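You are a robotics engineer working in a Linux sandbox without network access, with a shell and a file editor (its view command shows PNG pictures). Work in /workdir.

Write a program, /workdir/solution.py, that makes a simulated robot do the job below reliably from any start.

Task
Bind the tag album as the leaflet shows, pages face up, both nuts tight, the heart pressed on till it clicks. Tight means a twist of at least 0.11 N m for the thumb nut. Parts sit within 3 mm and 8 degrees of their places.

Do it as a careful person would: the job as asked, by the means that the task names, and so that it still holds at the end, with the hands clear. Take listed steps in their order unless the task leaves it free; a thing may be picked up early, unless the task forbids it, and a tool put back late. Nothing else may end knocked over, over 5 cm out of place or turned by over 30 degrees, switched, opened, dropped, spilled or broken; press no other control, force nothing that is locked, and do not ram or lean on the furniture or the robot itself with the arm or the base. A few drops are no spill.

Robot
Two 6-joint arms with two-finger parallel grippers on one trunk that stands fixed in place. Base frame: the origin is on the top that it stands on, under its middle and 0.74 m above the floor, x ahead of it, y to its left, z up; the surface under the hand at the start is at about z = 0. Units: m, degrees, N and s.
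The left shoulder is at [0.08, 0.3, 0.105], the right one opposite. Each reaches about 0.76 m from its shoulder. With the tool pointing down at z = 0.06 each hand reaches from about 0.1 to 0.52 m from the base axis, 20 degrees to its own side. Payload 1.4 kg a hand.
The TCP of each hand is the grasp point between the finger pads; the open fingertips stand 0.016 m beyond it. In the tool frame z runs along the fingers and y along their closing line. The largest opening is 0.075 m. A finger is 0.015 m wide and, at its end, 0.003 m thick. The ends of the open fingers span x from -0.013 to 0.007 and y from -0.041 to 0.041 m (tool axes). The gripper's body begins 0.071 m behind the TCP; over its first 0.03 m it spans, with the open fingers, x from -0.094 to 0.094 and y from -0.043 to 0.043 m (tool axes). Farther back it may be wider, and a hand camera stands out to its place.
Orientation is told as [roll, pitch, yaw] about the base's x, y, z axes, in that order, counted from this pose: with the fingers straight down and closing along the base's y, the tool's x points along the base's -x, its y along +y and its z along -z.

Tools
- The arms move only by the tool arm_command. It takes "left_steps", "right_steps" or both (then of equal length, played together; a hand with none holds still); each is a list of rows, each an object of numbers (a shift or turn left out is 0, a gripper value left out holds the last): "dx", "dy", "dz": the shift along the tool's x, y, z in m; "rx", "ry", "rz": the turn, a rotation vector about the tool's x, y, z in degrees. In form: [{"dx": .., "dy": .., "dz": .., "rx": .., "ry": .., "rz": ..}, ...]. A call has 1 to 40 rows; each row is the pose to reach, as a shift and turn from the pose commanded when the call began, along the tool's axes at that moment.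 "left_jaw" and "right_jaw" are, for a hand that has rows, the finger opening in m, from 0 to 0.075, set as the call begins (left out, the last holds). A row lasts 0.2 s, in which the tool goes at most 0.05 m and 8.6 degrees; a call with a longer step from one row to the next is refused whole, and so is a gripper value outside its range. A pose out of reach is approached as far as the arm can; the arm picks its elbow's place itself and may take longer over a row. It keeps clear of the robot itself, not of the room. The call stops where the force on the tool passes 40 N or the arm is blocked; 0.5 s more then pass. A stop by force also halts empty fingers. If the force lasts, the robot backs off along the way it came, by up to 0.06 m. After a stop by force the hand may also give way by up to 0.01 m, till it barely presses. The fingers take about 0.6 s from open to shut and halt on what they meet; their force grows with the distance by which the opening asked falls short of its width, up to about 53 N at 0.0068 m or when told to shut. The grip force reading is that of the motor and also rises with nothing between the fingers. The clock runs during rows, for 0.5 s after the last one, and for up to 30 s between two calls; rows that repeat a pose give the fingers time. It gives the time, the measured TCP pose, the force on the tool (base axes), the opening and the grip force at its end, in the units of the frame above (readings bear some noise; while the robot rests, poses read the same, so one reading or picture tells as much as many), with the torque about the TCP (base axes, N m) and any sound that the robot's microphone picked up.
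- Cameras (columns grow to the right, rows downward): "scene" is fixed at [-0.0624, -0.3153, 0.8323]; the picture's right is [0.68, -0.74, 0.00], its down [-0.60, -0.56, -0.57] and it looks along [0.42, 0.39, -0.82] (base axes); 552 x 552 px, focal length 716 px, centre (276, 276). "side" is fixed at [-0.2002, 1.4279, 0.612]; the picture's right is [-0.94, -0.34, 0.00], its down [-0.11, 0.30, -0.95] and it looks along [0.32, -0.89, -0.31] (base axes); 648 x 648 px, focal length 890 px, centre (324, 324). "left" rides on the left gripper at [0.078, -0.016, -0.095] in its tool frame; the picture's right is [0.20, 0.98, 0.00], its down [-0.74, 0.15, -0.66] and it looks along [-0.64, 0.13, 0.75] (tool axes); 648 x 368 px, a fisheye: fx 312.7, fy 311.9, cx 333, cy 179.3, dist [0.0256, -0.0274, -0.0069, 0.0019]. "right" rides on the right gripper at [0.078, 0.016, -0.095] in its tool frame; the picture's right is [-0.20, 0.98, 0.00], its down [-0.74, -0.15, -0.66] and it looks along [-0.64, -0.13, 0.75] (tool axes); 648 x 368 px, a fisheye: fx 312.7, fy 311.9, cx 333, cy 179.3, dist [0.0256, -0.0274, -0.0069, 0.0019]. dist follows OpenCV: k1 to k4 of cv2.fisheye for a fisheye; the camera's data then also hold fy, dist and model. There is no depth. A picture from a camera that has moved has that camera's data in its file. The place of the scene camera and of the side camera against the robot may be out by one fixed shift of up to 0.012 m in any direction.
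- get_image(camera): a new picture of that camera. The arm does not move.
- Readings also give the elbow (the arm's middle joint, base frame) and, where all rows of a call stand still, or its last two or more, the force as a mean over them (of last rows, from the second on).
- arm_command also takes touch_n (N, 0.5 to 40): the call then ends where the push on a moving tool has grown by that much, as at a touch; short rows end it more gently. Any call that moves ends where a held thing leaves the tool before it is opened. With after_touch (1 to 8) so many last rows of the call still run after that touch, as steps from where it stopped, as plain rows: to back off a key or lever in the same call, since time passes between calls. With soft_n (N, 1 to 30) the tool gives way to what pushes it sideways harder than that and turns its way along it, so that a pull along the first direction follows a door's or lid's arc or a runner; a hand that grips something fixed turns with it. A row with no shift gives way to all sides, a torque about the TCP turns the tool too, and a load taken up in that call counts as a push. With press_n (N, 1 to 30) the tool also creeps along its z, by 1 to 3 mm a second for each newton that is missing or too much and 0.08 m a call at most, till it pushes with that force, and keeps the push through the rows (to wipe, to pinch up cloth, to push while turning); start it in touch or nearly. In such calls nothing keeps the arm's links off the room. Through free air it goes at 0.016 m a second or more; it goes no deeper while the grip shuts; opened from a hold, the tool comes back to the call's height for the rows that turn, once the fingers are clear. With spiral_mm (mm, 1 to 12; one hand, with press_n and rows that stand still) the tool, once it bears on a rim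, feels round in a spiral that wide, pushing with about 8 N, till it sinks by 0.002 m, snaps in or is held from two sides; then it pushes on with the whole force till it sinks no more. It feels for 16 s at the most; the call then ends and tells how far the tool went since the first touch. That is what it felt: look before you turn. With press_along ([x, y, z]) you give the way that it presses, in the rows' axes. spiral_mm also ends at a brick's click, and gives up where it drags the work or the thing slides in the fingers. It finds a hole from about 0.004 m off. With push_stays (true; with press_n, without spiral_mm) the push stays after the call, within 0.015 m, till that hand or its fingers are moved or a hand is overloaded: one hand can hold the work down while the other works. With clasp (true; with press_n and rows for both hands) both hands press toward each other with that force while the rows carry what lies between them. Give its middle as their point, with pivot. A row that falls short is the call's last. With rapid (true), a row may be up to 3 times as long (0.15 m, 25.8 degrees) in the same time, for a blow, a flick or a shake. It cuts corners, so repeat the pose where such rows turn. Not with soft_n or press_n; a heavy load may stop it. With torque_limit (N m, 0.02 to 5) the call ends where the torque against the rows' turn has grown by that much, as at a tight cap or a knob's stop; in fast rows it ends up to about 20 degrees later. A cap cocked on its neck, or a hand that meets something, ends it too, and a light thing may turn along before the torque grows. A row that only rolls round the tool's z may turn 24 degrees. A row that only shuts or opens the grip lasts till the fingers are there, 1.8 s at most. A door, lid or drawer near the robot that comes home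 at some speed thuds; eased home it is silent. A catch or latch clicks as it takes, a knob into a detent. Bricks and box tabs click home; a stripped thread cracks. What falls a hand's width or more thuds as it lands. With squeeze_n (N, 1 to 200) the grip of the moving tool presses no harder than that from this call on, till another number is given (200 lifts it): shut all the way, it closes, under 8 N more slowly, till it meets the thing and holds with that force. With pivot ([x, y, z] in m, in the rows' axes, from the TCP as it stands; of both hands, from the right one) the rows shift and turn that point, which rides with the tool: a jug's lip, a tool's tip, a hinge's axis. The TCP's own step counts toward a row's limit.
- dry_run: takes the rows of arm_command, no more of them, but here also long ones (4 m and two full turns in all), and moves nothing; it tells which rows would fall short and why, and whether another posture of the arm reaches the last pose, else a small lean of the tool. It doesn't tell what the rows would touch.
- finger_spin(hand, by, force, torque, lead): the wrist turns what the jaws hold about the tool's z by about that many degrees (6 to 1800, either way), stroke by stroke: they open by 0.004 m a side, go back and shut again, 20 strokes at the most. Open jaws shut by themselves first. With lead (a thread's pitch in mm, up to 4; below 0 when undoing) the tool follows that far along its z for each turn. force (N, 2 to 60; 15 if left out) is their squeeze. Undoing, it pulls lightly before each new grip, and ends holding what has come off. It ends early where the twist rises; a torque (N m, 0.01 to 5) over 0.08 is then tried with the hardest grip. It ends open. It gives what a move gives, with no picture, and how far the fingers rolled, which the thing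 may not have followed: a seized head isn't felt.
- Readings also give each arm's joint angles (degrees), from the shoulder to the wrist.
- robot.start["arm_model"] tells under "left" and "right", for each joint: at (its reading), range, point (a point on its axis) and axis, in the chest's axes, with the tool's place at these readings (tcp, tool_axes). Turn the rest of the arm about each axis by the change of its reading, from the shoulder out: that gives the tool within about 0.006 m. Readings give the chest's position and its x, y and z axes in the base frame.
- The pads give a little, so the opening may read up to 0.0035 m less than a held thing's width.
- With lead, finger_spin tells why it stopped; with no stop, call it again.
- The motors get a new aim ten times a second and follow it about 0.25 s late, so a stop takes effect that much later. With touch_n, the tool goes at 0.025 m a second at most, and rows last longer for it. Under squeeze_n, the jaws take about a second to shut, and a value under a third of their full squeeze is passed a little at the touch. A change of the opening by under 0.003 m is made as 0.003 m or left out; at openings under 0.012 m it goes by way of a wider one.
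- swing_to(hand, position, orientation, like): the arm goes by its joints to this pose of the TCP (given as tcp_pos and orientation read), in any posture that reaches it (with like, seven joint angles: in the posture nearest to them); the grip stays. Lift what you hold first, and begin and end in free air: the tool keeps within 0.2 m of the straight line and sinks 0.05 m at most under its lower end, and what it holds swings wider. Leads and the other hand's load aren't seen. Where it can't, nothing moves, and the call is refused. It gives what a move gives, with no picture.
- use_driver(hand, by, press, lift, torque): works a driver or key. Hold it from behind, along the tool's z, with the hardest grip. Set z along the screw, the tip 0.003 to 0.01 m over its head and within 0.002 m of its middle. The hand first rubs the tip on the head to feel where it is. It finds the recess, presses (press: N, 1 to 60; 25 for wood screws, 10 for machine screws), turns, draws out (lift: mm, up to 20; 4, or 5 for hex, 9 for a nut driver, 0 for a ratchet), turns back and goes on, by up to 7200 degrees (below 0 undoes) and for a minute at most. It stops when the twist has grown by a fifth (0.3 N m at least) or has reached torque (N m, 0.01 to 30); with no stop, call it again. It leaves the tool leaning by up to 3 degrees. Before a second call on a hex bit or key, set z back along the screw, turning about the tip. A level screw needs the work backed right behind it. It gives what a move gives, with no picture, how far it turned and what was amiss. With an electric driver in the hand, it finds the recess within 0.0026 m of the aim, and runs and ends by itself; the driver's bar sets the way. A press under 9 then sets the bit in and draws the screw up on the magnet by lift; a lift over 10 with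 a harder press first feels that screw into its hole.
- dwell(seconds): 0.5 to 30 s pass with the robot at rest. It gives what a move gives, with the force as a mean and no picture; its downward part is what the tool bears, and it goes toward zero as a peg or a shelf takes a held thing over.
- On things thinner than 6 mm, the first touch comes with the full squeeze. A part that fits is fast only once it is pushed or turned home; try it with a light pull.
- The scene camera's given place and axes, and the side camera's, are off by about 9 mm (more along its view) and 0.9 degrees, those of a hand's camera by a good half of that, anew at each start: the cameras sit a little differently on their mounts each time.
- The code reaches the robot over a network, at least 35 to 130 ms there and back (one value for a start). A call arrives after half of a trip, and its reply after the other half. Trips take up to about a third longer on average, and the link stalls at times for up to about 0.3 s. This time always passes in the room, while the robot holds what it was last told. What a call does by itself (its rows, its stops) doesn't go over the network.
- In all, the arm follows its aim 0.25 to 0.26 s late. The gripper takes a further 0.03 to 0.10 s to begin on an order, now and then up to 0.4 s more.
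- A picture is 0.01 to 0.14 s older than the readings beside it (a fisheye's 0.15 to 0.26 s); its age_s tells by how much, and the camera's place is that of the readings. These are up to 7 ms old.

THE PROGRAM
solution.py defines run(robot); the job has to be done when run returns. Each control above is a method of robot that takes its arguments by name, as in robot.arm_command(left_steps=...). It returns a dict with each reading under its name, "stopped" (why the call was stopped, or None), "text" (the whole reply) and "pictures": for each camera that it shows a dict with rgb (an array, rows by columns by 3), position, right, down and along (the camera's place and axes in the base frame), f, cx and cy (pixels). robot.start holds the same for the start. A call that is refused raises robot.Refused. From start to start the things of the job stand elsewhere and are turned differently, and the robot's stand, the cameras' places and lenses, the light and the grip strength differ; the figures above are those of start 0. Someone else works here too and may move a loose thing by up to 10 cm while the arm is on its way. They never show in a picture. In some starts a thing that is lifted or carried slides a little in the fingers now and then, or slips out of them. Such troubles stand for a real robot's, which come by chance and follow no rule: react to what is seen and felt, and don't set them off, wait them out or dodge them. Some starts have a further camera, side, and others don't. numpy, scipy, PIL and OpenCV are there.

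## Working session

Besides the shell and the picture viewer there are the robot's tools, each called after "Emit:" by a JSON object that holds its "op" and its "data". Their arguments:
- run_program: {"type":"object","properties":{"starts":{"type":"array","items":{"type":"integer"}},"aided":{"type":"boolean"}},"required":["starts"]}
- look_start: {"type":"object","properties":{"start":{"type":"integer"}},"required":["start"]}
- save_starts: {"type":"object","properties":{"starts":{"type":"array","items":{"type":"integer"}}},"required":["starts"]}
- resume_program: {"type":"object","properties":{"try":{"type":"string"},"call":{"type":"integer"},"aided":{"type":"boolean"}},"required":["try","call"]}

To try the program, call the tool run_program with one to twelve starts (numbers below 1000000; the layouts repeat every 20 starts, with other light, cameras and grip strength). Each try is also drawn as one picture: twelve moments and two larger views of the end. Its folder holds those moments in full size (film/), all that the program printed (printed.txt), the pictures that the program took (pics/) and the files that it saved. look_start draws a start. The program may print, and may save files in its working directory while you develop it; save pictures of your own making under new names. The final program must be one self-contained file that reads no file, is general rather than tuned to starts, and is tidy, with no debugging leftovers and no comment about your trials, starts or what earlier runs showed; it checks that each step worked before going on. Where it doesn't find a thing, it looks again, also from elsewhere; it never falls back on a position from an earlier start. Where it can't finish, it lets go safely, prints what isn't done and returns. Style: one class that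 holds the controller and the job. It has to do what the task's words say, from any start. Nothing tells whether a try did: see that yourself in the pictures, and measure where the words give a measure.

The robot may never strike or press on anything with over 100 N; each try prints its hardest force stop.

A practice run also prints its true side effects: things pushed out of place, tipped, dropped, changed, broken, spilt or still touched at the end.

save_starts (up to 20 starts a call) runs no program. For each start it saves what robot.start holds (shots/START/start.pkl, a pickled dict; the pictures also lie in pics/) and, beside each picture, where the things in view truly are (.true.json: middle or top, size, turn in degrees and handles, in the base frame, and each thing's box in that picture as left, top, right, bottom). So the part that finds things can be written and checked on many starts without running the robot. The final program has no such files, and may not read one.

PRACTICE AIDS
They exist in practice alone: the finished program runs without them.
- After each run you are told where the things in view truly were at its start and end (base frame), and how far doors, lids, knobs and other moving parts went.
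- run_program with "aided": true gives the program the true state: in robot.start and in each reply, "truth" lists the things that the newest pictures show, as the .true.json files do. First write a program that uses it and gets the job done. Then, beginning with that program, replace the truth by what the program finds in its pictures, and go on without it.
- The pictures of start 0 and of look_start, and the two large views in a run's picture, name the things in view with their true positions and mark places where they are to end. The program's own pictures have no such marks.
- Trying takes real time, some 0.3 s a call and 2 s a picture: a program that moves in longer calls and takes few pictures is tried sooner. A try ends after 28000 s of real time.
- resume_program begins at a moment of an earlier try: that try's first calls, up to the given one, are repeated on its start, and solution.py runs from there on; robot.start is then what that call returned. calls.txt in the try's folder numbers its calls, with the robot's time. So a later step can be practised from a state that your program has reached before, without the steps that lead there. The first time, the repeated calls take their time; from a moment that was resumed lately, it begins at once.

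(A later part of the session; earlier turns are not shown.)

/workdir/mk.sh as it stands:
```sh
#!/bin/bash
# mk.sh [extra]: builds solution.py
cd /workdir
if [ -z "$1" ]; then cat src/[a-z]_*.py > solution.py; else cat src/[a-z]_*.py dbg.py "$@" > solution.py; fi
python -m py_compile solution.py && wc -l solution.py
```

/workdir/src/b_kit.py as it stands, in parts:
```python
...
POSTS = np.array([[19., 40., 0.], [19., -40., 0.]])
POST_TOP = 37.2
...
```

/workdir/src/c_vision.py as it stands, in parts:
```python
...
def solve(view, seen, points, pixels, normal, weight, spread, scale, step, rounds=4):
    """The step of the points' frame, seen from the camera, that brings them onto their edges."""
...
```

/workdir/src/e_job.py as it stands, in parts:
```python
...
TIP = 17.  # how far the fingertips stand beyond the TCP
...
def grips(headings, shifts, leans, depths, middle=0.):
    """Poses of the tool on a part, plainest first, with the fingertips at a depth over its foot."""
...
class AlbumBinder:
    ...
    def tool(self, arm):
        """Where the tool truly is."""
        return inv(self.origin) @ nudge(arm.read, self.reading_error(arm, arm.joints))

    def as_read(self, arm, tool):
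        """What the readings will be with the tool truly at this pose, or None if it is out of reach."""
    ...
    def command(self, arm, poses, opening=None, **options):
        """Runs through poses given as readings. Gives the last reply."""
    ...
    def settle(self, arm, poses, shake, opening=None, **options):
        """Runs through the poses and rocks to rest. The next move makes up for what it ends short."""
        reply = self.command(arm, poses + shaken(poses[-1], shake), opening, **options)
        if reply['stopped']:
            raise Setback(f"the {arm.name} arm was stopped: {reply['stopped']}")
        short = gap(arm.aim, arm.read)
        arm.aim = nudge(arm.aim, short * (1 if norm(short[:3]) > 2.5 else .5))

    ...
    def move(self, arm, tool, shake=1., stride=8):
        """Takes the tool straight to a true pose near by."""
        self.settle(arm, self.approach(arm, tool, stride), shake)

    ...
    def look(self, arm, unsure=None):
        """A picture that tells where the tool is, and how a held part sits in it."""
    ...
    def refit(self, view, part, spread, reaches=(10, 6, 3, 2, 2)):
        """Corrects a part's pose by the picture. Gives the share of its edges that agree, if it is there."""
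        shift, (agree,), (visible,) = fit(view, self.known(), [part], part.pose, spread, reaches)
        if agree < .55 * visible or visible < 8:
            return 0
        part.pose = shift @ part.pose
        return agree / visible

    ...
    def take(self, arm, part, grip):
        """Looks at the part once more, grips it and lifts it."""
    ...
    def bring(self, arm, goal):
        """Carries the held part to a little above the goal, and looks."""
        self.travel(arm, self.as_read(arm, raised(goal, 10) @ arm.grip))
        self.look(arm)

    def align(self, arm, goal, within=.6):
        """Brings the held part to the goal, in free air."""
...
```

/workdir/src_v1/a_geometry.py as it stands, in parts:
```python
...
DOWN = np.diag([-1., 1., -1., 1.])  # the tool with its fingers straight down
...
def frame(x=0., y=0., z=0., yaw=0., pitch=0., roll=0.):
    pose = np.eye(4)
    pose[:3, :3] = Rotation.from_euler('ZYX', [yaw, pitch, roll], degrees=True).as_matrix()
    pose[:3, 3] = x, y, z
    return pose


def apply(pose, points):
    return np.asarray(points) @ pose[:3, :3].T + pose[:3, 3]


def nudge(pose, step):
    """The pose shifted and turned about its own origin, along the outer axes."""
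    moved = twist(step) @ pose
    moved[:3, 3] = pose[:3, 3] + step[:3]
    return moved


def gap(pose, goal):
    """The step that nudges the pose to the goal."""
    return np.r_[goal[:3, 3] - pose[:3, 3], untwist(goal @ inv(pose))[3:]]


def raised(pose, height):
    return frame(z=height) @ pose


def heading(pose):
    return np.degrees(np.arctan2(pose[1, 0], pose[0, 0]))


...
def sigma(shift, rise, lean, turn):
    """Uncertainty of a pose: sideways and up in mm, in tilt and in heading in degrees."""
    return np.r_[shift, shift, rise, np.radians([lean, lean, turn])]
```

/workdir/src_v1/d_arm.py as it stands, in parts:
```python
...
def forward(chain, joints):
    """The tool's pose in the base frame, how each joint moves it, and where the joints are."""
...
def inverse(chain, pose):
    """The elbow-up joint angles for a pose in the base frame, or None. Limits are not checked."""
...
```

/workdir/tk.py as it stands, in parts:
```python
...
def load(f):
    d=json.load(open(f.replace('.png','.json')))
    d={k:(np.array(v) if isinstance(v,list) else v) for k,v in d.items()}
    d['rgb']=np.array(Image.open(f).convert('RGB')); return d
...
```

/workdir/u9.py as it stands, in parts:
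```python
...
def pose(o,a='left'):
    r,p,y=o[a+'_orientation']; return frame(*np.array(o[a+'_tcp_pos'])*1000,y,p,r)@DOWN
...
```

```bash
cd /workdir; cat runs/019_start0/printed.txt | cut -c1-420 | tail -50; ls runs/019_start0 runs/019_start0/pics; cat show.py show2.py
```

```text
TAKE 3 thumb nut left grip [ 0.  0. 20.] [90.  0.  0.]
  look 5 left True tcp [134.49  12.86  43.22] err [ 1.24  0.26 -1.15] [0.23 0.69 0.02]
    refit thumb nut share 0.87 vis 23 [133.24  12.6    0.09] [0.   0.12 0.07] 
    refit thumb nut share 0.88 vis 23 [133.22  12.6    0.  ] [0.01 0.   0.  ] 
  look 7 left True tcp [132.87  13.52  17.56] err [0.31 0.37 0.3 ] [ 0.16 -0.15  0.05]
    refit thumb nut share 0.75 vis 22 [133.28  12.66   0.1 ] [ 0.01 -0.04  0.7 ] 
    refit thumb nut share 0.73 vis 23 [133.24  12.67   0.  ] [ 0.01 -0.    0.  ] 
  look 9 left True tcp [133.9   12.29  24.11] err [0.16 0.1  0.27] [-0.09 -0.02  0.03]
    refit thumb nut share 0.75 vis 22 [133.19  12.71   0.15] [0.01 0.1  0.63] 
    refit thumb nut share 0.76 vis 23 [133.18  12.74   0.  ] [0.01 0.   0.  ] 
  look 11 left True tcp [133.28  12.52  19.04] err [-0.26  0.   -0.08] [ 0.08 -0.07  0.07]
    refit thumb nut share 0.80 vis 23 [133.19  12.75   0.15] [0.01 0.32 0.73] 
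    refit thumb nut share 0.80 vis 23 [133.17  12.79   0.  ] [0.01 0.   0.  ] 
  look 13 left True tcp [132.5   12.79  18.54] err [-0.17 -0.13 -0.02] [-0.06  0.04 -0.07]
    refit thumb nut share 0.66 vis 24 [133.17  12.77   0.17] [0.01 0.19 0.63] 
    refit thumb nut share 0.64 vis 25 [133.12  12.85   0.  ] [0.01 0.   0.  ] 
    refit thumb nut share 0.83 vis 14 [133.46  13.13  22.29] [0.07 0.14 0.18] 
  look 17 left True tcp [133.44  12.71  42.87] err [-0.11  0.07  0.45] [-0.26 -0.06  0.07]
  held: opening 19.2 grip [ 0.02 -0.48 21.12] [89.93  0.04  0.06]
    refit thumb nut share 0.84 vis 14 [-16.03 -39.71  47.84] [-89.88   0.27   0.72] 
  look 19 left True tcp [-16.58 -39.72  68.38] err [-0.53  1.07 -0.22] [-0.03 -0.08 -0.01]
    refit thumb nut share 0.80 vis 15 [-16.72 -40.32  38.75] [-89.92   0.06   0.41] 
  look 21 left True tcp [-17.17 -40.24  59.29] err [-0.04 -0.25  0.22] [-0.09 -0.    0.06]
    refit thumb nut share 0.79 vis 14 [-16.17 -40.31  39.75] [-89.92   0.13   0.21] 
  look 23 left True tcp [-16.64 -40.29  60.43] err [-0.48 -0.12 -0.05] [ 0.08 -0.05 -0.  ]
    refit thumb nut share 0.82 vis 17 [-16.38 -40.41  37.02] [-89.92  -0.14   0.59] 
  look 25 left True tcp [-16.95 -40.3   57.61] err [0.01 0.21 0.46] [0.04 0.02 0.01]
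   [26 finger_spin] None | fingers rolled: 143.0 / strokes: 5
  spin {'by': 540, 'lead': 1, 'force': 10, 'torque': 0.13} tool [-15.84 -43.33  52.33] -167.0543211858642 open 74.80000000000001 ['stopped', 'text', 't', 'fingers rolled', 'strokes', 'truth', 'pictures']
  look 27 left True tcp [-14.77 -44.68  52.9 ] err [ 1.07 -1.35  0.57] [-0.22 -0.01  0.19]
    refit thumb nut share 0.68 vis 30 [-16.19 -40.36  36.71] [-89.87  -2.27  -3.11] 
   [28 finger_spin] None | fingers rolled: 3.0 / strokes: 3
  spin {'by': 540, 'lead': 1, 'force': 10, 'torque': 0.13} tool [-20.16 -42.61  52.75] -167.65888748828036 open 74.80000000000001 ['stopped', 'text', 't', 'fingers rolled', 'strokes', 'truth', 'pictures']
  look 29 left True tcp [-19.97 -41.06  52.93] err [0.2  1.55 0.18] [ 0.05 -0.2  -0.05]
    refit thumb nut share 0.77 vis 31 [-16.19 -40.09  36.35] [-89.85  -2.64  -3.1 ] 
   [30 finger_spin] None | fingers rolled: 37.0 / strokes: 2
  spin {'by': 540, 'lead': 1, 'force': 10, 'torque': 0.13} tool [-22.79 -41.6   52.56] -146.5420538616437 open 74.5 ['stopped', 'text', 't', 'fingers rolled', 'strokes', 'truth', 'pictures']
  look 31 left True tcp [-23.48 -42.77  52.34] err [-0.7  -1.17 -0.22] [ 0.05  0.14 -0.15]
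    refit thumb nut share 0.76 vis 28 [-16.05 -39.83  37.08] [-89.87  -2.13  -1.99] 
   [32 finger_spin] the grip shut on nothing | fingers rolled: 1.0 / strokes: 1 / stopped: the grip shut on nothing
  spin {'by': 540, 'lead': 1, 'force': 10, 'torque': 0.13} tool [-31.22 -45.58  53.09] -168.5815496629823 open 0.0 ['stopped', 'text', 't', 'fingers rolled', 'strokes', 'truth', 'pictures']
  look 33 left True tcp [-31.09 -46.7   52.72] err [ 0.12 -1.12 -0.37] [-0.15  0.1   0.1 ]
    refit thumb nut share 0.82 vis 19 [-15.89 -39.84  37.6 ] [-89.96  -0.58  -4.46] 
  look 35 left True tcp [-33.18 -46.52  78.71] err [-0.   -1.19 -0.02] [ 0.21  0.12 -0.13]
    refit thumb nut share 0.71 vis 30 [-15.5  -40.07  39.03] [-90.09   0.95  -4.76] 
cpu 6.787016136 t 998.6
runs/019_start0:
calls.pkl
calls.txt
film
film.png
log.pkl
pics
printed.txt
solution.py
state.pkl

runs/019_start0/pics:
328_left.json
328_left.png
330_left.json
330_left.png
332_left.json
332_left.png
334_left.json
334_left.png
337_left.json
337_left.png
341_left.json
341_left.png
343_left.json
343_left.png
345_left.json
345_left.png
347_left.json
347_left.png
349_left.json
349_left.png
352_left.json
352_left.png
355_left.json
355_left.png
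358_left.json
358_left.png
361_left.json
361_left.png
363_left.json
363_left.png
from devlib import *
import sys
run=sys.argv[1]; ns=list(map(int,sys.argv[2:])); E={e['n']:e for e in entries(run)}; o=[]
for n in ns:
    e=E[n]; v=getview(run,e); b=things(e); o.append(overlay(v.rgb,v,b.known(),2)[:620,150:1150])
sheet(o,2)
# show2.py RUN thing_index n n ... : close-ups (raw and overlay) around one thing or the tool
from devlib import *
import sys
run=sys.argv[1]; ti=int(sys.argv[2]); ns=list(map(int,sys.argv[3:])); E={e['n']:e for e in entries(run)}; o=[]
for n in ns:
    e=E[n]; v=getview(run,e); b=things(e); t=b.things[ti]
    X=apply(t.pose,[0,0,5]) if t.pose is not None else apply(e['tool'],[0,0,14])
    for im,s in ((None,1),(overlay(v.rgb,v,b.known(),3),3)):
        c=crop(v,X,62,372,im,s).copy(); cv2.putText(c,str(n),(5,20),0,.7,(255,0,0),2); o.append(c)
sheet(o,4)
```

```bash
cd /workdir; python - <<'E'
import pickle
C=pickle.load(open('runs/019_start0/calls.pkl','rb'))
for n,k,kw,o in C[22:34]:
    if k=='get_image': continue
    print(n,k,{a:b for a,b in kw.items() if 'steps' not in a})
    print('\n'.join(l for l in o['text'].split('\n') if not l.startswith(('right_','chest'))))
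    print()
E
python show2.py 019_start0 13 25 27 29 31 33 35
```

```text
24 arm_command {'press_n': 3, 'press_along': [-0.0004377950750323998, -0.0015422447732008366, 0.9999987149074403]}
t: 732.7
left_tcp_pos: [0.356, 0.0288, 0.0692]
left_orientation: [-0.8, 0.0, 0.9]
left_force: [1.7, -1.7, 4.3]
left_mean force: [2.0, -1.63, 4.47]
left_wrist_torque: [0.02, 0.0, -0.03]
left_gripper_width: 0.0192
left_grasp_force: 12.5
left_joint angles: [38.3, 37.4, 0.0, 67.5, 74.6, 89.4, 39.2]
left_elbow: [0.202, 0.1879, 0.315]
left joints allow a turn about the tool's z of: [160.0, -80.0]

26 finger_spin {'hand': 'left', 'by': 540, 'lead': 1, 'force': 10, 'torque': 0.13}
t: 793.3
left_tcp_pos: [0.3567, 0.0263, 0.0645]
left_orientation: [0.4, 0.6, -166.1]
left_force: [0.2, 0.1, 1.4]
left_mean force: [0.09, -0.06, 1.12]
left_wrist_torque: [0.01, 0.06, -0.01]
left_gripper_width: 0.0748
left_grasp_force: 0.1
left_joint angles: [48.4, 24.5, 0.0, 88.6, 66.2, 90.4, -117.7]
left_elbow: [0.1461, 0.203, 0.345]
fingers rolled: 143.0
strokes: 5

28 finger_spin {'hand': 'left', 'by': 540, 'lead': 1, 'force': 10, 'torque': 0.13}
t: 861.7
left_tcp_pos: [0.3512, 0.0285, 0.0644]
left_orientation: [-1.8, 0.6, -166.9]
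left_force: [-1.6, 1.4, 0.2]
left_mean force: [-0.84, 1.31, 0.03]
left_wrist_torque: [0.05, 0.01, -0.03]
left_gripper_width: 0.0748
left_grasp_force: 0.0
left_joint angles: [49.2, 25.1, 0.0, 87.8, 68.4, 91.4, -117.6]
left_elbow: [0.1461, 0.2001, 0.344]
fingers rolled: 3.0
strokes: 3

30 finger_spin {'hand': 'left', 'by': 540, 'lead': 1, 'force': 10, 'torque': 0.13}
t: 925.3
left_tcp_pos: [0.3483, 0.0281, 0.0643]
left_orientation: [-1.2, 1.0, -145.7]
left_force: [0.9, -1.3, 0.4]
left_mean force: [0.64, -0.87, 0.54]
left_wrist_torque: [0.04, -0.02, -0.01]
left_gripper_width: 0.0745
left_grasp_force: 0.1
left_joint angles: [50.1, 28.0, 0.0, 83.7, 69.4, 91.1, -95.6]
left_elbow: [0.152, 0.19, 0.3381]
fingers rolled: 37.0
strokes: 2

32 finger_spin {'hand': 'left', 'by': 540, 'lead': 1, 'force': 10, 'torque': 0.13}
t: 993.7
left_tcp_pos: [0.3409, 0.0251, 0.065]
left_orientation: [-1.7, 0.3, -167.6]
left_force: [1.2, -1.2, 1.1]
left_mean force: [0.78, -0.99, 1.1]
left_wrist_torque: [0.01, 0.0, -0.02]
left_gripper_width: 0.0
left_grasp_force: 40.9
left_joint angles: [50.5, 24.0, 0.0, 89.1, 68.2, 91.0, -117.1]
left_elbow: [0.1412, 0.2017, 0.3457]
fingers rolled: 1.0
strokes: 1
stopped: the grip shut on nothing

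34 arm_command {}
t: 998.6
left_tcp_pos: [0.339, 0.0269, 0.091]
left_orientation: [-2.5, -0.1, -167.6]
left_force: [-0.4, 0.6, 0.4]
left_mean force: [-0.12, 0.1, -0.18]
left_wrist_torque: [-0.02, 0.01, 0.01]
left_gripper_width: 0.0
left_grasp_force: 40.7
left_joint angles: [50.6, 23.7, 0.0, 83.6, 75.0, 91.0, -117.0]
left_elbow: [0.14, 0.203, 0.3471]
left joints allow a turn about the tool's z of: [0.0, -240.0]
```

View /workdir/v/a.png

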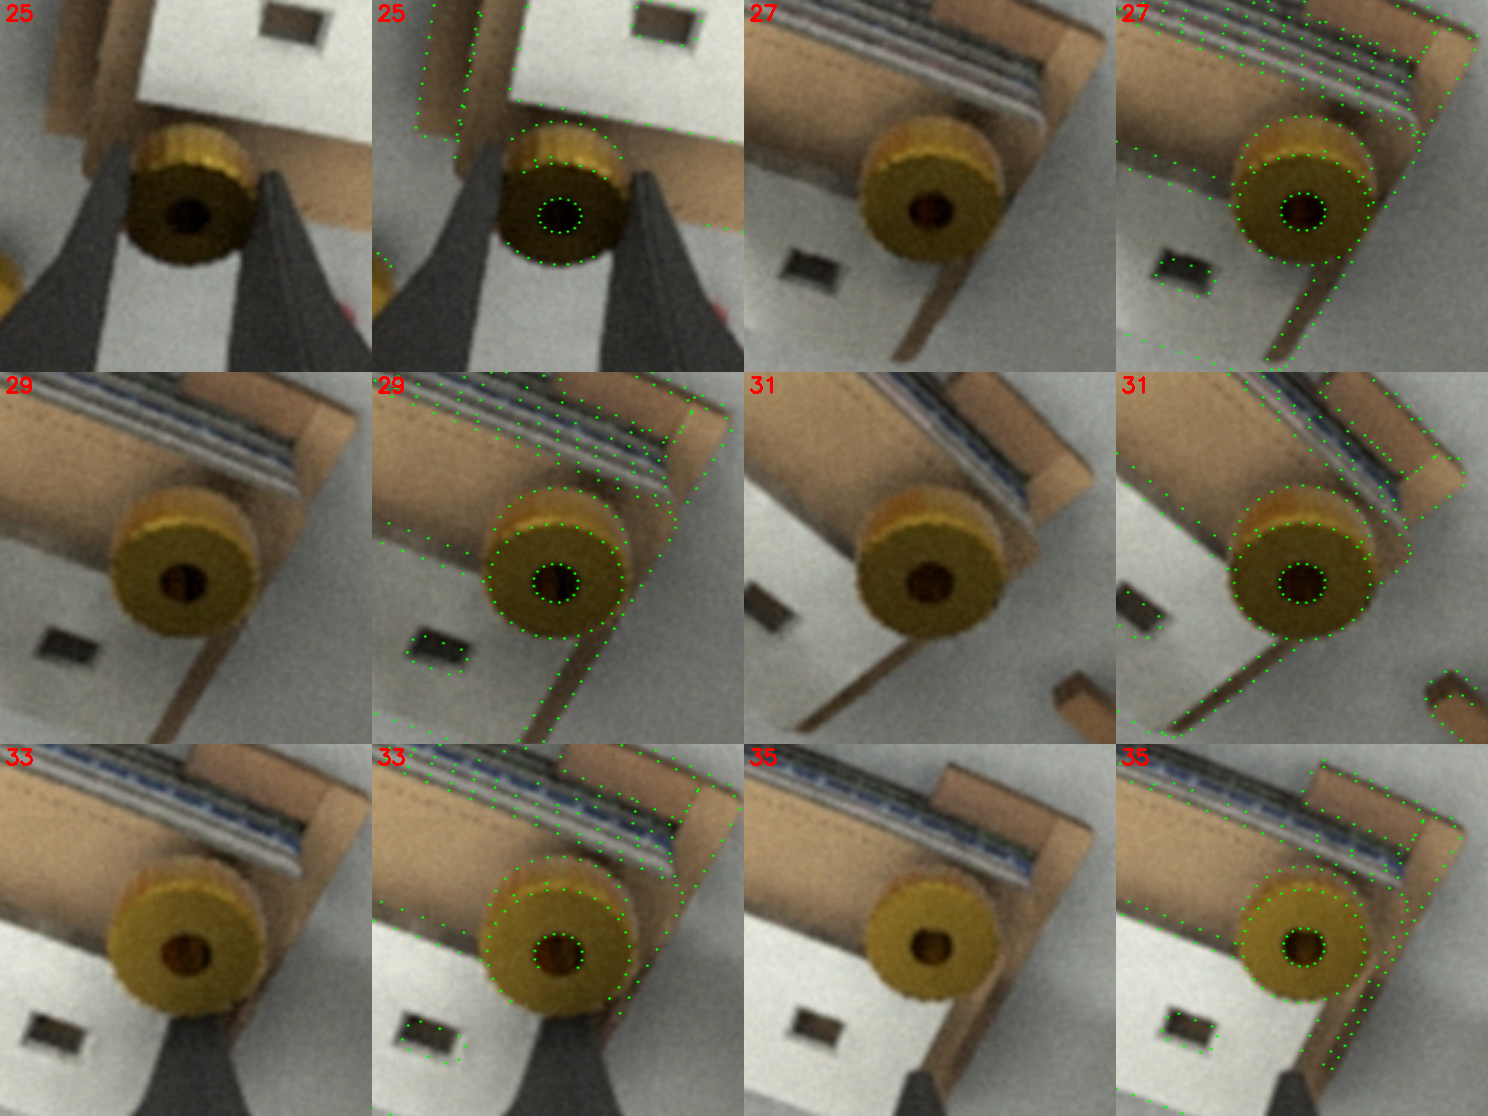

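```bash
cd /workdir; python - <<'E'
import pickle,numpy as np
np.set_printoptions(precision=4,suppress=True,linewidth=200)
C=pickle.load(open('runs/019_start0/calls.pkl','rb'))
for n,k,kw,o in C:
    if k=='get_image' and n>=21:
        for t in o['truth']:
            if 'nut' in t['name'] or 'front' in t['name'] or 'back' in t['name']: print(n,{a:b for a,b in t.items() if a not in('box','boxes')})
S=pickle.load(open('shots/0/start.pkl','rb'))
m=S['arm_model']['left']
for k,v in m.items(): print(k,np.array(v))
print([k for k in S])
for t in C[24][3]['truth']: print(t)
E
cat runs/019_start0/calls.txt | tail -12
```

```text
21 {'name': 'album front cover', 'centre': [0.338, 0.07, 0.042], 'size': [0.112, 0.056, 0.009], 'yaw': -90.0, 'tilt': 1, 'foot_top_z': [0.037, 0.047]}
21 {'name': 'thumb nut', 'centre': [0.415, -0.004, 0.017], 'size': [0.02, 0.02, 0.012], 'yaw': -146.0, 'tilt': 0, 'foot_top_z': [0.011, 0.023]}
21 {'name': 'thumb nut', 'centre': [0.356, 0.03, 0.054], 'size': [0.02, 0.02, 0.012], 'yaw': -1.0, 'tilt': 0, 'foot_top_z': [0.048, 0.06]}
21 {'name': 'album back cover', 'centre': [0.337, 0.07, 0.029], 'size': [0.112, 0.056, 0.038], 'yaw': -90.0, 'tilt': 0, 'foot_top_z': [0.011, 0.048]}
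23 {'name': 'album front cover', 'centre': [0.338, 0.07, 0.042], 'size': [0.112, 0.056, 0.009], 'yaw': -90.0, 'tilt': 1, 'foot_top_z': [0.037, 0.047]}
23 {'name': 'thumb nut', 'centre': [0.415, -0.004, 0.017], 'size': [0.02, 0.02, 0.012], 'yaw': -146.0, 'tilt': 0, 'foot_top_z': [0.011, 0.023]}
23 {'name': 'thumb nut', 'centre': [0.357, 0.03, 0.055], 'size': [0.02, 0.02, 0.012], 'yaw': -1.0, 'tilt': 1, 'foot_top_z': [0.049, 0.061]}
23 {'name': 'album back cover', 'centre': [0.337, 0.07, 0.029], 'size': [0.112, 0.056, 0.038], 'yaw': -90.0, 'tilt': 0, 'foot_top_z': [0.011, 0.048]}
25 {'name': 'album front cover', 'centre': [0.338, 0.07, 0.042], 'size': [0.112, 0.056, 0.009], 'yaw': -90.0, 'tilt': 1, 'foot_top_z': [0.037, 0.047]}
25 {'name': 'thumb nut', 'centre': [0.415, -0.004, 0.017], 'size': [0.02, 0.02, 0.012], 'yaw': -146.0, 'tilt': 0, 'foot_top_z': [0.011, 0.023]}
25 {'name': 'thumb nut', 'centre': [0.356, 0.03, 0.053], 'size': [0.02, 0.02, 0.012], 'yaw': -1.0, 'tilt': 0, 'foot_top_z': [0.047, 0.059]}
25 {'name': 'album back cover', 'centre': [0.337, 0.07, 0.029], 'size': [0.112, 0.056, 0.038], 'yaw': -90.0, 'tilt': 0, 'foot_top_z': [0.01, 0.048]}
27 {'name': 'album front cover', 'centre': [0.337, 0.071, 0.042], 'size': [0.112, 0.056, 0.009], 'yaw': -90.0, 'tilt': 1, 'foot_top_z': [0.037, 0.047]}
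27 {'name': 'thumb nut', 'centre': [0.415, -0.004, 0.017], 'size': [0.02, 0.02, 0.012], 'yaw': -146.0, 'tilt': 0, 'foot_top_z': [0.011, 0.023]}
27 {'name': 'thumb nut', 'centre': [0.356, 0.03, 0.052], 'size': [0.02, 0.02, 0.012], 'yaw': -140.0, 'tilt': 0, 'foot_top_z': [0.046, 0.058]}
27 {'name': 'album back cover', 'centre': [0.337, 0.07, 0.029], 'size': [0.112, 0.056, 0.038], 'yaw': -90.0, 'tilt': 0, 'foot_top_z': [0.01, 0.048]}
29 {'name': 'album front cover', 'centre': [0.337, 0.069, 0.042], 'size': [0.112, 0.056, 0.009], 'yaw': -89.0, 'tilt': 1, 'foot_top_z': [0.037, 0.047]}
29 {'name': 'thumb nut', 'centre': [0.415, -0.004, 0.017], 'size': [0.02, 0.02, 0.012], 'yaw': -146.0, 'tilt': 0, 'foot_top_z': [0.011, 0.023]}
29 {'name': 'thumb nut', 'centre': [0.356, 0.03, 0.052], 'size': [0.02, 0.02, 0.012], 'yaw': -140.0, 'tilt': 0, 'foot_top_z': [0.046, 0.058]}
29 {'name': 'album back cover', 'centre': [0.337, 0.07, 0.029], 'size': [0.112, 0.056, 0.038], 'yaw': -90.0, 'tilt': 0, 'foot_top_z': [0.011, 0.048]}
31 {'name': 'album front cover', 'centre': [0.337, 0.07, 0.042], 'size': [0.112, 0.056, 0.009], 'yaw': -90.0, 'tilt': 1, 'foot_top_z': [0.037, 0.047]}
31 {'name': 'thumb nut', 'centre': [0.415, -0.004, 0.017], 'size': [0.02, 0.02, 0.012], 'yaw': -146.0, 'tilt': 0, 'foot_top_z': [0.011, 0.023]}
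31 {'name': 'thumb nut', 'centre': [0.356, 0.03, 0.052], 'size': [0.02, 0.02, 0.012], 'yaw': -175.0, 'tilt': 0, 'foot_top_z': [0.046, 0.058]}
31 {'name': 'album back cover', 'centre': [0.337, 0.07, 0.029], 'size': [0.112, 0.056, 0.038], 'yaw': -90.0, 'tilt': 0, 'foot_top_z': [0.01, 0.048]}
33 {'name': 'album front cover', 'centre': [0.337, 0.071, 0.042], 'size': [0.112, 0.056, 0.009], 'yaw': -90.0, 'tilt': 1, 'foot_top_z': [0.037, 0.047]}
33 {'name': 'thumb nut', 'centre': [0.415, -0.004, 0.017], 'size': [0.02, 0.02, 0.012], 'yaw': -146.0, 'tilt': 0, 'foot_top_z': [0.011, 0.023]}
33 {'name': 'thumb nut', 'centre': [0.356, 0.03, 0.052], 'size': [0.02, 0.02, 0.012], 'yaw': -103.0, 'tilt': 0, 'foot_top_z': [0.046, 0.058]}
33 {'name': 'album back cover', 'centre': [0.337, 0.07, 0.029], 'size': [0.112, 0.056, 0.038], 'yaw': -90.0, 'tilt': 0, 'foot_top_z': [0.01, 0.048]}
35 {'name': 'album front cover', 'centre': [0.337, 0.071, 0.042], 'size': [0.112, 0.056, 0.009], 'yaw': -90.0, 'tilt': 1, 'foot_top_z': [0.037, 0.047]}
35 {'name': 'thumb nut', 'centre': [0.415, -0.004, 0.017], 'size': [0.02, 0.02, 0.012], 'yaw': -146.0, 'tilt': 0, 'foot_top_z': [0.011, 0.023]}
35 {'name': 'thumb nut', 'centre': [0.356, 0.03, 0.052], 'size': [0.02, 0.02, 0.012], 'yaw': -103.0, 'tilt': 0, 'foot_top_z': [0.046, 0.058]}
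35 {'name': 'album back cover', 'centre': [0.337, 0.07, 0.029], 'size': [0.112, 0.056, 0.038], 'yaw': -90.0, 'tilt': 0, 'foot_top_z': [0.011, 0.048]}
at [ 0.4  25.71  0.   76.59 79.09 89.76  0.4 ]
range [[-148.  173.]
 [ -88.  118.]
 [   0.    0.]
 [   2.  175.]
 [ -88.   88.]
 [   2.  178.]
 [-118.  118.]]
point [[ 0.06    0.3    -0.0409]
 [ 0.08    0.2998  0.    ]
 [ 0.08    0.2998  0.    ]
 [ 0.1945  0.299   0.2379]
 [ 0.4467  0.2973  0.2444]
 [ 0.4844  0.2971  0.1694]
 [ 0.444   0.2972  0.1351]]
axis [[ 0.      0.     -1.    ]
 [ 0.0069  1.      0.    ]
 [ 0.      0.      0.    ]
 [ 0.0069  1.      0.    ]
 [ 0.0069  1.      0.    ]
 [ 0.9997 -0.0069 -0.0241]
 [ 0.0241  0.0039  0.9997]]
slides [False False False False False False False]
tcp [0.3969 0.2967 0.0052]
tool_axes [[-0.9997  0.      0.0241]
 [-0.0001  1.     -0.0039]
 [-0.0241 -0.0039 -0.9997]]
['stopped', 'text', 't', 'left_tcp_pos', 'left_orientation', 'left_force', 'left_wrist_torque', 'left_gripper_width', 'left_grasp_force', 'left_joint angles', 'left_elbow', 'right_tcp_pos', 'right_orientation', 'right_force', 'right_wrist_torque', 'right_gripper_width', 'right_grasp_force', 'right_joint angles', 'right_elbow', 'chest position', 'chest axes', 'pictures', 'arm_model']
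{'name': 'spine strip', 'centre': [0.357, 0.07, 0.015], 'size': [0.112, 0.016, 0.004], 'yaw': -90.0, 'tilt': 0, 'foot_top_z': [0.013, 0.017]}
{'name': 'album page', 'centre': [0.338, 0.07, 0.021], 'size': [0.112, 0.056, 0.007], 'yaw': -90.0, 'tilt': 0, 'foot_top_z': [0.017, 0.024]}
{'name': 'spine strip', 'centre': [0.357, 0.069, 0.022], 'size': [0.112, 0.016, 0.004], 'yaw': -90.0, 'tilt': 0, 'foot_top_z': [0.02, 0.024]}
{'name': 'album page', 'centre': [0.338, 0.07, 0.027], 'size': [0.112, 0.056, 0.007], 'yaw': -90.0, 'tilt': 0, 'foot_top_z': [0.024, 0.031]}
{'name': 'spine strip', 'centre': [0.357, 0.07, 0.029], 'size': [0.112, 0.016, 0.004], 'yaw': 90.0, 'tilt': 0, 'foot_top_z': [0.027, 0.031]}
{'name': 'album page', 'centre': [0.338, 0.07, 0.034], 'size': [0.112, 0.056, 0.007], 'yaw': -90.0, 'tilt': 0, 'foot_top_z': [0.031, 0.038]}
{'name': 'spine strip', 'centre': [0.357, 0.07, 0.036], 'size': [0.112, 0.016, 0.004], 'yaw': 90.0, 'tilt': 0, 'foot_top_z': [0.034, 0.038]}
{'name': 'album front cover', 'centre': [0.338, 0.07, 0.042], 'size': [0.112, 0.056, 0.009], 'yaw': -90.0, 'tilt': 1, 'foot_top_z': [0.037, 0.047]}
{'name': 'thumb nut', 'centre': [0.415, -0.004, 0.017], 'size': [0.02, 0.02, 0.012], 'yaw': -146.0, 'tilt': 0, 'foot_top_z': [0.011, 0.023]}
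{'name': 'thumb nut', 'centre': [0.356, 0.03, 0.053], 'size': [0.02, 0.02, 0.012], 'yaw': -1.0, 'tilt': 0, 'foot_top_z': [0.047, 0.059]}
{'name': 'heart brad', 'centre': [0.417, 0.07, 0.018], 'size': [0.028, 0.024, 0.014], 'yaw': 41.0, 'tilt': 26, 'foot_top_z': [0.006, 0.029]}
{'name': 'album back cover', 'centre': [0.337, 0.07, 0.029], 'size': [0.112, 0.056, 0.038], 'yaw': -90.0, 'tilt': 0, 'foot_top_z': [0.01, 0.048]}
{'name': 'album kit board', 'centre': [0.372, 0.07, 0.01], 'size': [0.56, 0.3, 0.02], 'yaw': -90.0, 'tilt': 0, 'foot_top_z': [0.0, 0.02]}
{'name': 'folded teal t-shirt', 'centre': [0.332, -0.334, 0.03], 'size': [0.18, 0.199, 0.02], 'yaw': -89.0, 'tilt': 0, 'foot_top_z': [0.02, 0.041]}
{'name': 'folded teal t-shirt', 'centre': [0.338, -0.329, 0.01], 'size': [0.18, 0.199, 0.02], 'yaw': -91.0, 'tilt': 0, 'foot_top_z': [-0.002, 0.022]}
{'name': 'album leaflet', 'centre': [0.638, 0.053, 0.133], 'size': [0.42, 0.193, 0.265], 'yaw': -91.0, 'tilt': 0, 'foot_top_z': [0.0, 0.265]}
302 732.7 s arm_command
303 732.8 s get_image
304 793.3 s finger_spin
305 793.4 s get_image
306 861.7 s finger_spin
307 861.8 s get_image
308 925.3 s finger_spin
309 925.4 s get_image
310 993.7 s finger_spin
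311 993.8 s get_image
312 998.6 s arm_command
313 998.7 s get_image
```

```bash
cd /workdir; cat > rs.py <<'E'
def restore(b):
    S=_pk.loads(STATE)
    b.origin=S['origin']
    for t,u in zip(b.things,S['things']): t.pose=u.pose
    for a,u in zip(b.arms,S['arms']): a.mount,a.sightings,a.errors=u.mount,u.sightings,u.errors
def tr(b,name='nut'):
    T=b.robot.truth or []
    return [(t['name'][:9],t['centre'],t['yaw'],t['tilt']) for t in T if name in t['name'] and t['centre'][2]>.025]
E
cat > st.sh <<'E'
#!/bin/bash
# st.sh RUN ex.py : debug build with the state of an earlier run inlined
cd /workdir; python -c "import sys;print('STATE=%r'%open('runs/$1/state.pkl','rb').read())" > /tmp/state_inline.py; ./mk.sh /tmp/state_inline.py rs.py $2
E
cat > ex5.py <<'E'
VERBOSE=False
def main(b):
    restore(b)
    arm=b.arms[0]; post=apply(b.posts.pose,POSTS[1])
    at=lambda h,z=72: frame(*post[:2],z,h)@DOWN
    b.command(arm,[arm.aim]*3,34)
    b.move(arm,at(-155)); b.look(arm); b.move(arm,at(-155)); b.look(arm)
    h=-155
    for sgn in (1,-1,1,-1):
        for k in range(7):
            poses=[b.as_read(arm,at(h+sgn*7.5*i)) for i in range(1,5)]; h+=sgn*30
            r=b.command(arm,poses)
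            e=gap(arm.aim,arm.read); J=forward(arm.chain,arm.joints)[1]
            b.look(arm); t=b.tool(arm)
            print(h,'q',np.degrees(arm.joints).round(0),'dq',np.degrees(np.linalg.solve(J,e)),'true',(inv(at(h))@t)[:3,3].round(1),'F',r['left_force'],'T',r['left_wrist_torque'][2])
E
./st.sh 019_start0 ex5.py
```

```text
1271 solution.py
```

Emit:
{"op": "resume_program", "data": {"try": "019_start0", "call": 313, "aided": true}}

```text
start 0: the program ran to its end; ended at 1058 s after 61 calls; force stops 0; side effects: none; picture: runs/020_start0/film.png
truly, at the start (base frame, m): spine strip middle [0.307, -0.045, 0.021], turned 0.0 degrees; album page middle [0.377, 0.27, 0.022], turned -90.0 degrees; spine strip middle [0.307, -0.091, 0.021], turned 0.0 degrees; album page middle [0.277, 0.27, 0.022], turned -90.0 degrees; spine strip middle [0.307, -0.137, 0.021], turned 0.0 degrees; album page middle [0.472, 0.27, 0.022], turned -90.0 degrees; spine strip middle [0.307, -0.183, 0.021], turned 0.0 degrees; album front cover middle [0.467, -0.125, 0.023], turned -90.0 degrees; thumb nut middle [0.415, -0.004, 0.017], turned -146.0 degrees; thumb nut middle [0.505, 0.083, 0.017], turned 89.0 degrees; heart brad middle [0.417, 0.07, 0.018], turned 41.0 degrees; folded teal t-shirt middle [0.332, -0.334, 0.03], turned -89.0 degrees; folded teal t-shirt middle [0.338, -0.329, 0.01], turned -91.0 degrees; yellow t-shirt middle [0.364, 0.483, 0.037], its own corners (two of the hem, then the upper outer ends) [[0.378, 0.434, 0.005], [0.318, 0.452, 0.006], [0.277, 0.481, 0.005], [0.377, 0.518, 0.006]], the middle of its top edge [0.318, 0.465, 0.051], 18% lying open; t-shirt basket middle [0.352, 0.48, 0.033], turned 0.0 degrees; album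 kit board middle [0.372, 0.07, 0.01], turned -90.0 degrees
truly, at the end (base frame, m): spine strip middle [0.357, 0.07, 0.015], turned -90.0 degrees; album page middle [0.338, 0.07, 0.021], turned -90.0 degrees; spine strip middle [0.357, 0.07, 0.022], turned -90.0 degrees; album page middle [0.338, 0.071, 0.027], turned -90.0 degrees; spine strip middle [0.356, 0.07, 0.029], turned 90.0 degrees; album page middle [0.337, 0.07, 0.034], turned -90.0 degrees; spine strip middle [0.357, 0.071, 0.036], turned 90.0 degrees; album front cover middle [0.337, 0.071, 0.042], turned -90.0 degrees; thumb nut middle [0.415, -0.004, 0.017], turned -146.0 degrees; thumb nut middle [0.356, 0.03, 0.052], turned -103.0 degrees; heart brad middle [0.417, 0.07, 0.018], turned 41.0 degrees; album back cover middle [0.337, 0.07, 0.029], turned -90.0 degrees; album kit board middle [0.372, 0.07, 0.01], turned -90.0 degrees; folded teal t-shirt middle [0.332, -0.334, 0.03], turned -89.0 degrees; folded teal t-shirt middle [0.338, -0.329, 0.01], turned -91.0 degrees; album leaflet middle [0.638, 0.053, 0.133], turned -91.0 degrees
4. 78. 90. 34.] dq [-0.2  -0.49  0.5  -0.63  0.29  0.12] true [-1.2  0.2 -1. ] F [-5.9, 4.1, -1.8] T 0.03
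-35 q [41. 40. 60. 79. 90.  7.] dq [-0.18 -0.26  0.32 -0.52  0.17  0.09] true [-1.9  2.3  0. ] F [3.3, -2.5, 0.6] T 0.04
-65 q [ 44.  40.  61.  79.  90. -20.] dq [-0.08  0.46 -0.01 -0.14  0.31  0.33] true [0.3 1.9 1.9] F [3.2, -2.8, 0.7] T 0.02
-95 q [ 47.  36.  68.  76.  89. -48.] dq [-0.24  0.05  0.32 -0.28  0.14 -0.06] true [0.3 2.1 1.7] F [5.7, -5.4, 0.5] T 0.04
-125 q [ 48.  30.  76.  73.  89. -76.] dq [-0.32  0.25 -0.04 -0.08 -0.16 -0.14] true [1.5 1.1 1.6] F [2.3, -2.1, 0.3] T -0.01
-155 q [  48.   26.   83.   72.   89. -106.] dq [-0.21  0.41 -0.21  0.06 -0.23  0.06] true [0.2 0.9 2.2] F [2.2, -1.2, 0.7] T 0.04
-125 q [ 48.  30.  75.  74.  89. -77.] dq [-0.17 -0.28  0.24 -0.21 -0.19 -0.65] true [ 0.2  1.6 -1.4] F [-1.7, 2.6, -0.1] T -0.01
-95 q [ 47.  35.  68.  76.  89. -48.] dq [ 0.21 -0.86  1.13 -0.77 -0.14 -0.5 ] true [-2.4 -1.1 -1.5] F [-2.6, 3.2, -0.6] T -0.04
-65 q [ 44.  38.  63.  78.  89. -20.] dq [ 0.17 -0.28  0.02 -0.14 -0.05 -0.24] true [-0.4 -2.  -2.7] F [1.7, -2.1, -0.5] T -0.05
-35 q [41. 40. 61. 79. 89.  7.] dq [ 0.13 -0.32  0.32 -0.38 -0.38 -0.24] true [-0.7 -2.6 -0.3] F [4.3, -3.3, 1.5] T -0.06
-5 q [38. 38. 64. 78. 89. 34.] dq [ 0.05  0.39  0.03 -0.24 -0.2  -0.16] true [ 0.  -1.5  3.1] F [4.3, -3.1, 1.2] T -0.01
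25 q [36. 33. 71. 75. 90. 62.] dq [ 0.08  0.08  0.24 -0.31 -0.15 -0.32] true [ 0.9 -0.3  1.8] F [4.3, -4.0, 2.0] T -0.05
55 q [36. 28. 79. 72. 90. 92.] dq [ 0.38  0.42 -0.12 -0.06 -0.03 -0.32] true [1.4 0.  2.2] F [3.5, -2.2, 0.5] T -0.07
25 q [37. 33. 71. 75. 90. 63.] dq [-0.08 -0.58  0.69 -0.64  0.07 -0.05] true [-1.8  0.6 -1. ] F [-0.1, 1.1, -0.3] T 0.05
-5 q [38. 37. 64. 78. 90. 35.] dq [-0.19 -0.5   0.35 -0.42  0.05  0.13] true [-1.8  0.3 -1.6] F [2.3, -1.6, 1.0] T 0.06
-35 q [41. 40. 60. 80. 90.  7.] dq [-0.12 -0.   -0.26  0.16  0.23 -0.08] true [-1.   1.6 -1.4] F [-4.5, 4.4, -1.8] T 0.04
-65 q [ 44.  39.  62.  79.  89. -20.] dq [-0.43  0.27  0.1  -0.05 -0.04 -0.09] true [1.3 1.8 1. ] F [-3.4, 3.5, -2.6] T 0.02
-95 q [ 46.  36.  67.  77.  89. -48.] dq [-0.18  0.2   0.08 -0.2   0.09 -0.02] true [0.2 2.9 2.2] F [5.3, -4.3, 1.4] T -0.04
-125 q [ 48.  30.  76.  73.  89. -76.] dq [-0.33  0.28 -0.21 -0.   -0.1   0.11] true [1.1 0.9 1.4] F [4.4, -4.3, 0.6] T 0.03
-155 q [  48.   25.   83.   72.   89. -106.] dq [ 0.12  0.09  0.01 -0.14 -0.04 -0.12] true [-1.   0.9  0.3] F [-1.0, -0.5, 0.2] T 0.01
cpu 6.650444338 t 1057.7
```

```bash
cd /workdir; cat runs/020_start0/printed.txt | cut -c1-200
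```

```text
-125 q [ 48.  30.  75.  74.  89. -76.] dq [-0.02 -0.58  0.45 -0.48 -0.05 -0.43] true [-0.4  1.8 -2.3] F [-3.1, 2.7, -2.3] T -0.07
-95 q [ 47.  35.  68.  77.  89. -48.] dq [ 0.27 -0.84  1.   -0.67  0.1  -0.17] true [-1.9 -1.8 -1.6] F [-0.2, 0.9, -0.2] T -0.07
-65 q [ 44.  38.  62.  78.  89. -20.] dq [ 0.22 -0.27 -0.03 -0.01  0.02 -0.11] true [-0.7 -1.5 -2.9] F [0.5, 0.1, -0.7] T -0.04
-35 q [41. 40. 60. 79. 89.  7.] dq [ 0.15 -0.13  0.04 -0.09 -0.3  -0.4 ] true [-0.2 -2.7 -0.1] F [5.1, -4.8, 1.7] T 0.0
-5 q [39. 38. 64. 78. 89. 34.] dq [ 0.32  0.53 -0.22 -0.   -0.13 -0.54] true [ 0.2 -1.6  2.9] F [0.3, 0.3, -0.5] T -0.03
25 q [36. 34. 70. 76. 89. 62.] dq [ 0.02  0.68 -0.78  0.39 -0.28 -0.44] true [ 0.7 -1.4  1.7] F [2.9, -2.2, 0.2] T -0.04
55 q [36. 28. 79. 73. 90. 91.] dq [ 0.2   0.39  0.07 -0.13 -0.13 -0.36] true [ 0.8 -0.3  2.3] F [-3.3, 3.8, -2.4] T -0.02
25 q [36. 33. 71. 76. 90. 63.] dq [-0.06 -0.2  -0.   -0.07  0.11  0.07] true [-1.6  0.4 -1.5] F [-5.3, 3.8, -1.7] T 0.05
-5 q [38. 38. 64. 78. 90. 34.] dq [-0.2  -0.49  0.5  -0.63  0.29  0.12] true [-1.2  0.2 -1. ] F [-5.9, 4.1, -1.8] T 0.03
-35 q [41. 40. 60. 79. 90.  7.] dq [-0.18 -0.26  0.32 -0.52  0.17  0.09] true [-1.9  2.3  0. ] F [3.3, -2.5, 0.6] T 0.04
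-65 q [ 44.  40.  61.  79.  90. -20.] dq [-0.08  0.46 -0.01 -0.14  0.31  0.33] true [0.3 1.9 1.9] F [3.2, -2.8, 0.7] T 0.02
-95 q [ 47.  36.  68.  76.  89. -48.] dq [-0.24  0.05  0.32 -0.28  0.14 -0.06] true [0.3 2.1 1.7] F [5.7, -5.4, 0.5] T 0.04
-125 q [ 48.  30.  76.  73.  89. -76.] dq [-0.32  0.25 -0.04 -0.08 -0.16 -0.14] true [1.5 1.1 1.6] F [2.3, -2.1, 0.3] T -0.01
-155 q [  48.   26.   83.   72.   89. -106.] dq [-0.21  0.41 -0.21  0.06 -0.23  0.06] true [0.2 0.9 2.2] F [2.2, -1.2, 0.7] T 0.04
-125 q [ 48.  30.  75.  74.  89. -77.] dq [-0.17 -0.28  0.24 -0.21 -0.19 -0.65] true [ 0.2  1.6 -1.4] F [-1.7, 2.6, -0.1] T -0.01
-95 q [ 47.  35.  68.  76.  89. -48.] dq [ 0.21 -0.86  1.13 -0.77 -0.14 -0.5 ] true [-2.4 -1.1 -1.5] F [-2.6, 3.2, -0.6] T -0.04
-65 q [ 44.  38.  63.  78.  89. -20.] dq [ 0.17 -0.28  0.02 -0.14 -0.05 -0.24] true [-0.4 -2.  -2.7] F [1.7, -2.1, -0.5] T -0.05
-35 q [41. 40. 61. 79. 89.  7.] dq [ 0.13 -0.32  0.32 -0.38 -0.38 -0.24] true [-0.7 -2.6 -0.3] F [4.3, -3.3, 1.5] T -0.06
-5 q [38. 38. 64. 78. 89. 34.] dq [ 0.05  0.39  0.03 -0.24 -0.2  -0.16] true [ 0.  -1.5  3.1] F [4.3, -3.1, 1.2] T -0.01
25 q [36. 33. 71. 75. 90. 62.] dq [ 0.08  0.08  0.24 -0.31 -0.15 -0.32] true [ 0.9 -0.3  1.8] F [4.3, -4.0, 2.0] T -0.05
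55 q [36. 28. 79. 72. 90. 92.] dq [ 0.38  0.42 -0.12 -0.06 -0.03 -0.32] true [1.4 0.  2.2] F [3.5, -2.2, 0.5] T -0.07
25 q [37. 33. 71. 75. 90. 63.] dq [-0.08 -0.58  0.69 -0.64  0.07 -0.05] true [-1.8  0.6 -1. ] F [-0.1, 1.1, -0.3] T 0.05
-5 q [38. 37. 64. 78. 90. 35.] dq [-0.19 -0.5   0.35 -0.42  0.05  0.13] true [-1.8  0.3 -1.6] F [2.3, -1.6, 1.0] T 0.06
-35 q [41. 40. 60. 80. 90.  7.] dq [-0.12 -0.   -0.26  0.16  0.23 -0.08] true [-1.   1.6 -1.4] F [-4.5, 4.4, -1.8] T 0.04
-65 q [ 44.  39.  62.  79.  89. -20.] dq [-0.43  0.27  0.1  -0.05 -0.04 -0.09] true [1.3 1.8 1. ] F [-3.4, 3.5, -2.6] T 0.02
-95 q [ 46.  36.  67.  77.  89. -48.] dq [-0.18  0.2   0.08 -0.2   0.09 -0.02] true [0.2 2.9 2.2] F [5.3, -4.3, 1.4] T -0.04
-125 q [ 48.  30.  76.  73.  89. -76.] dq [-0.33  0.28 -0.21 -0.   -0.1   0.11] true [1.1 0.9 1.4] F [4.4, -4.3, 0.6] T 0.03
-155 q [  48.   25.   83.   72.   89. -106.] dq [ 0.12  0.09  0.01 -0.14 -0.04 -0.12] true [-1.   0.9  0.3] F [-1.0, -0.5, 0.2] T 0.01
cpu 6.650444338 t 1057.7
```

```bash
cd /workdir; cat > ex6.py <<'E'
VERBOSE=False
LAG=np.radians([.2,.35,.3,.3,.15,.1])
def lead(arm,poses):
    q=np.array([inverse(arm.chain,p) for p in poses]); v=np.gradient(np.degrees(q),axis=0)
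    return [nudge(p,forward(arm.chain,j)[1]@(LAG*np.tanh(s/.15))) for p,j,s in zip(poses,q,v)]
def main(b):
    restore(b)
    nut=b.nuts[0]; nut.pose=frame(133.2,12.7); post=apply(b.posts.pose,POSTS[1])
    arm=b.arms[0]; H0,H1=75,-158
    at=lambda h,z: frame(*post[:2],z,h)@DOWN
    b.take(arm,nut,nut.grips[6])
    arm.grip=frame(yaw=-heading(arm.grip@DOWN))@arm.grip
    goal=frame(*post[:2],31,H0)
    hover=raised(goal,POST_TOP+2-31)
    b.bring(arm,hover); b.align(arm,hover,.4)
    b.move(arm,raised(hover,-6)@arm.grip,.5,2); b.look(arm); print('on',nut.pose[:3,3],tr(b))
    for k in range(12):
        z=b.tool(arm)[2,3]
        hs=np.linspace(H0,H1,32)
        poses=lead(arm,[b.as_read(arm,at(h,z-2-(H0-h)/360)) for h in hs])
        r=b.command(arm,poses,torque_limit=.2)
        t=b.tool(arm)
        print(k,'stroke',r['stopped'],'h %.0f'%heading(t@DOWN),'tool',t[:3,3],'F',r['left_force'],'T',r['left_wrist_torque'],'open',arm.opening,'t',r['t'])
        arm.held=None
        b.look(arm,nut); print('    held',tr(b),tr(b,'back'))
        b.command(arm,[arm.aim]*3,34)
        h=heading(b.tool(arm)@DOWN); top=nut.pose[2,3]+12
        tip=max(top-7,38.3)
        poses=[b.as_read(arm,at(h,tip+TIP+3*np.sin(np.pi*s)**.3)) for h,s in zip(np.linspace(h,H0,33),np.linspace(.02,1,33))]
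        b.settle(arm,poses,.8)
        for i in range(4):
            v=b.look(arm,nut); s=b.refit(v,nut,sigma(1,2,1.5,.01),(6,4,3,2,2))
            e=(inv(at(H0,tip+TIP))@b.tool(arm))[:3,3]
            print('    back',e,'nut',nut.pose[:3,3],'%.2f'%s,tr(b))
            if norm(e[:2])<1.3 and abs(e[2])<1.2: break
            b.move(arm,at(H0,tip+TIP),.8)
        if r['stopped']: break
        b.command(arm,[arm.aim]*5,0,squeeze_n=10)
E
./st.sh 014_start0 ex6.py
```

```text
1294 solution.py
```

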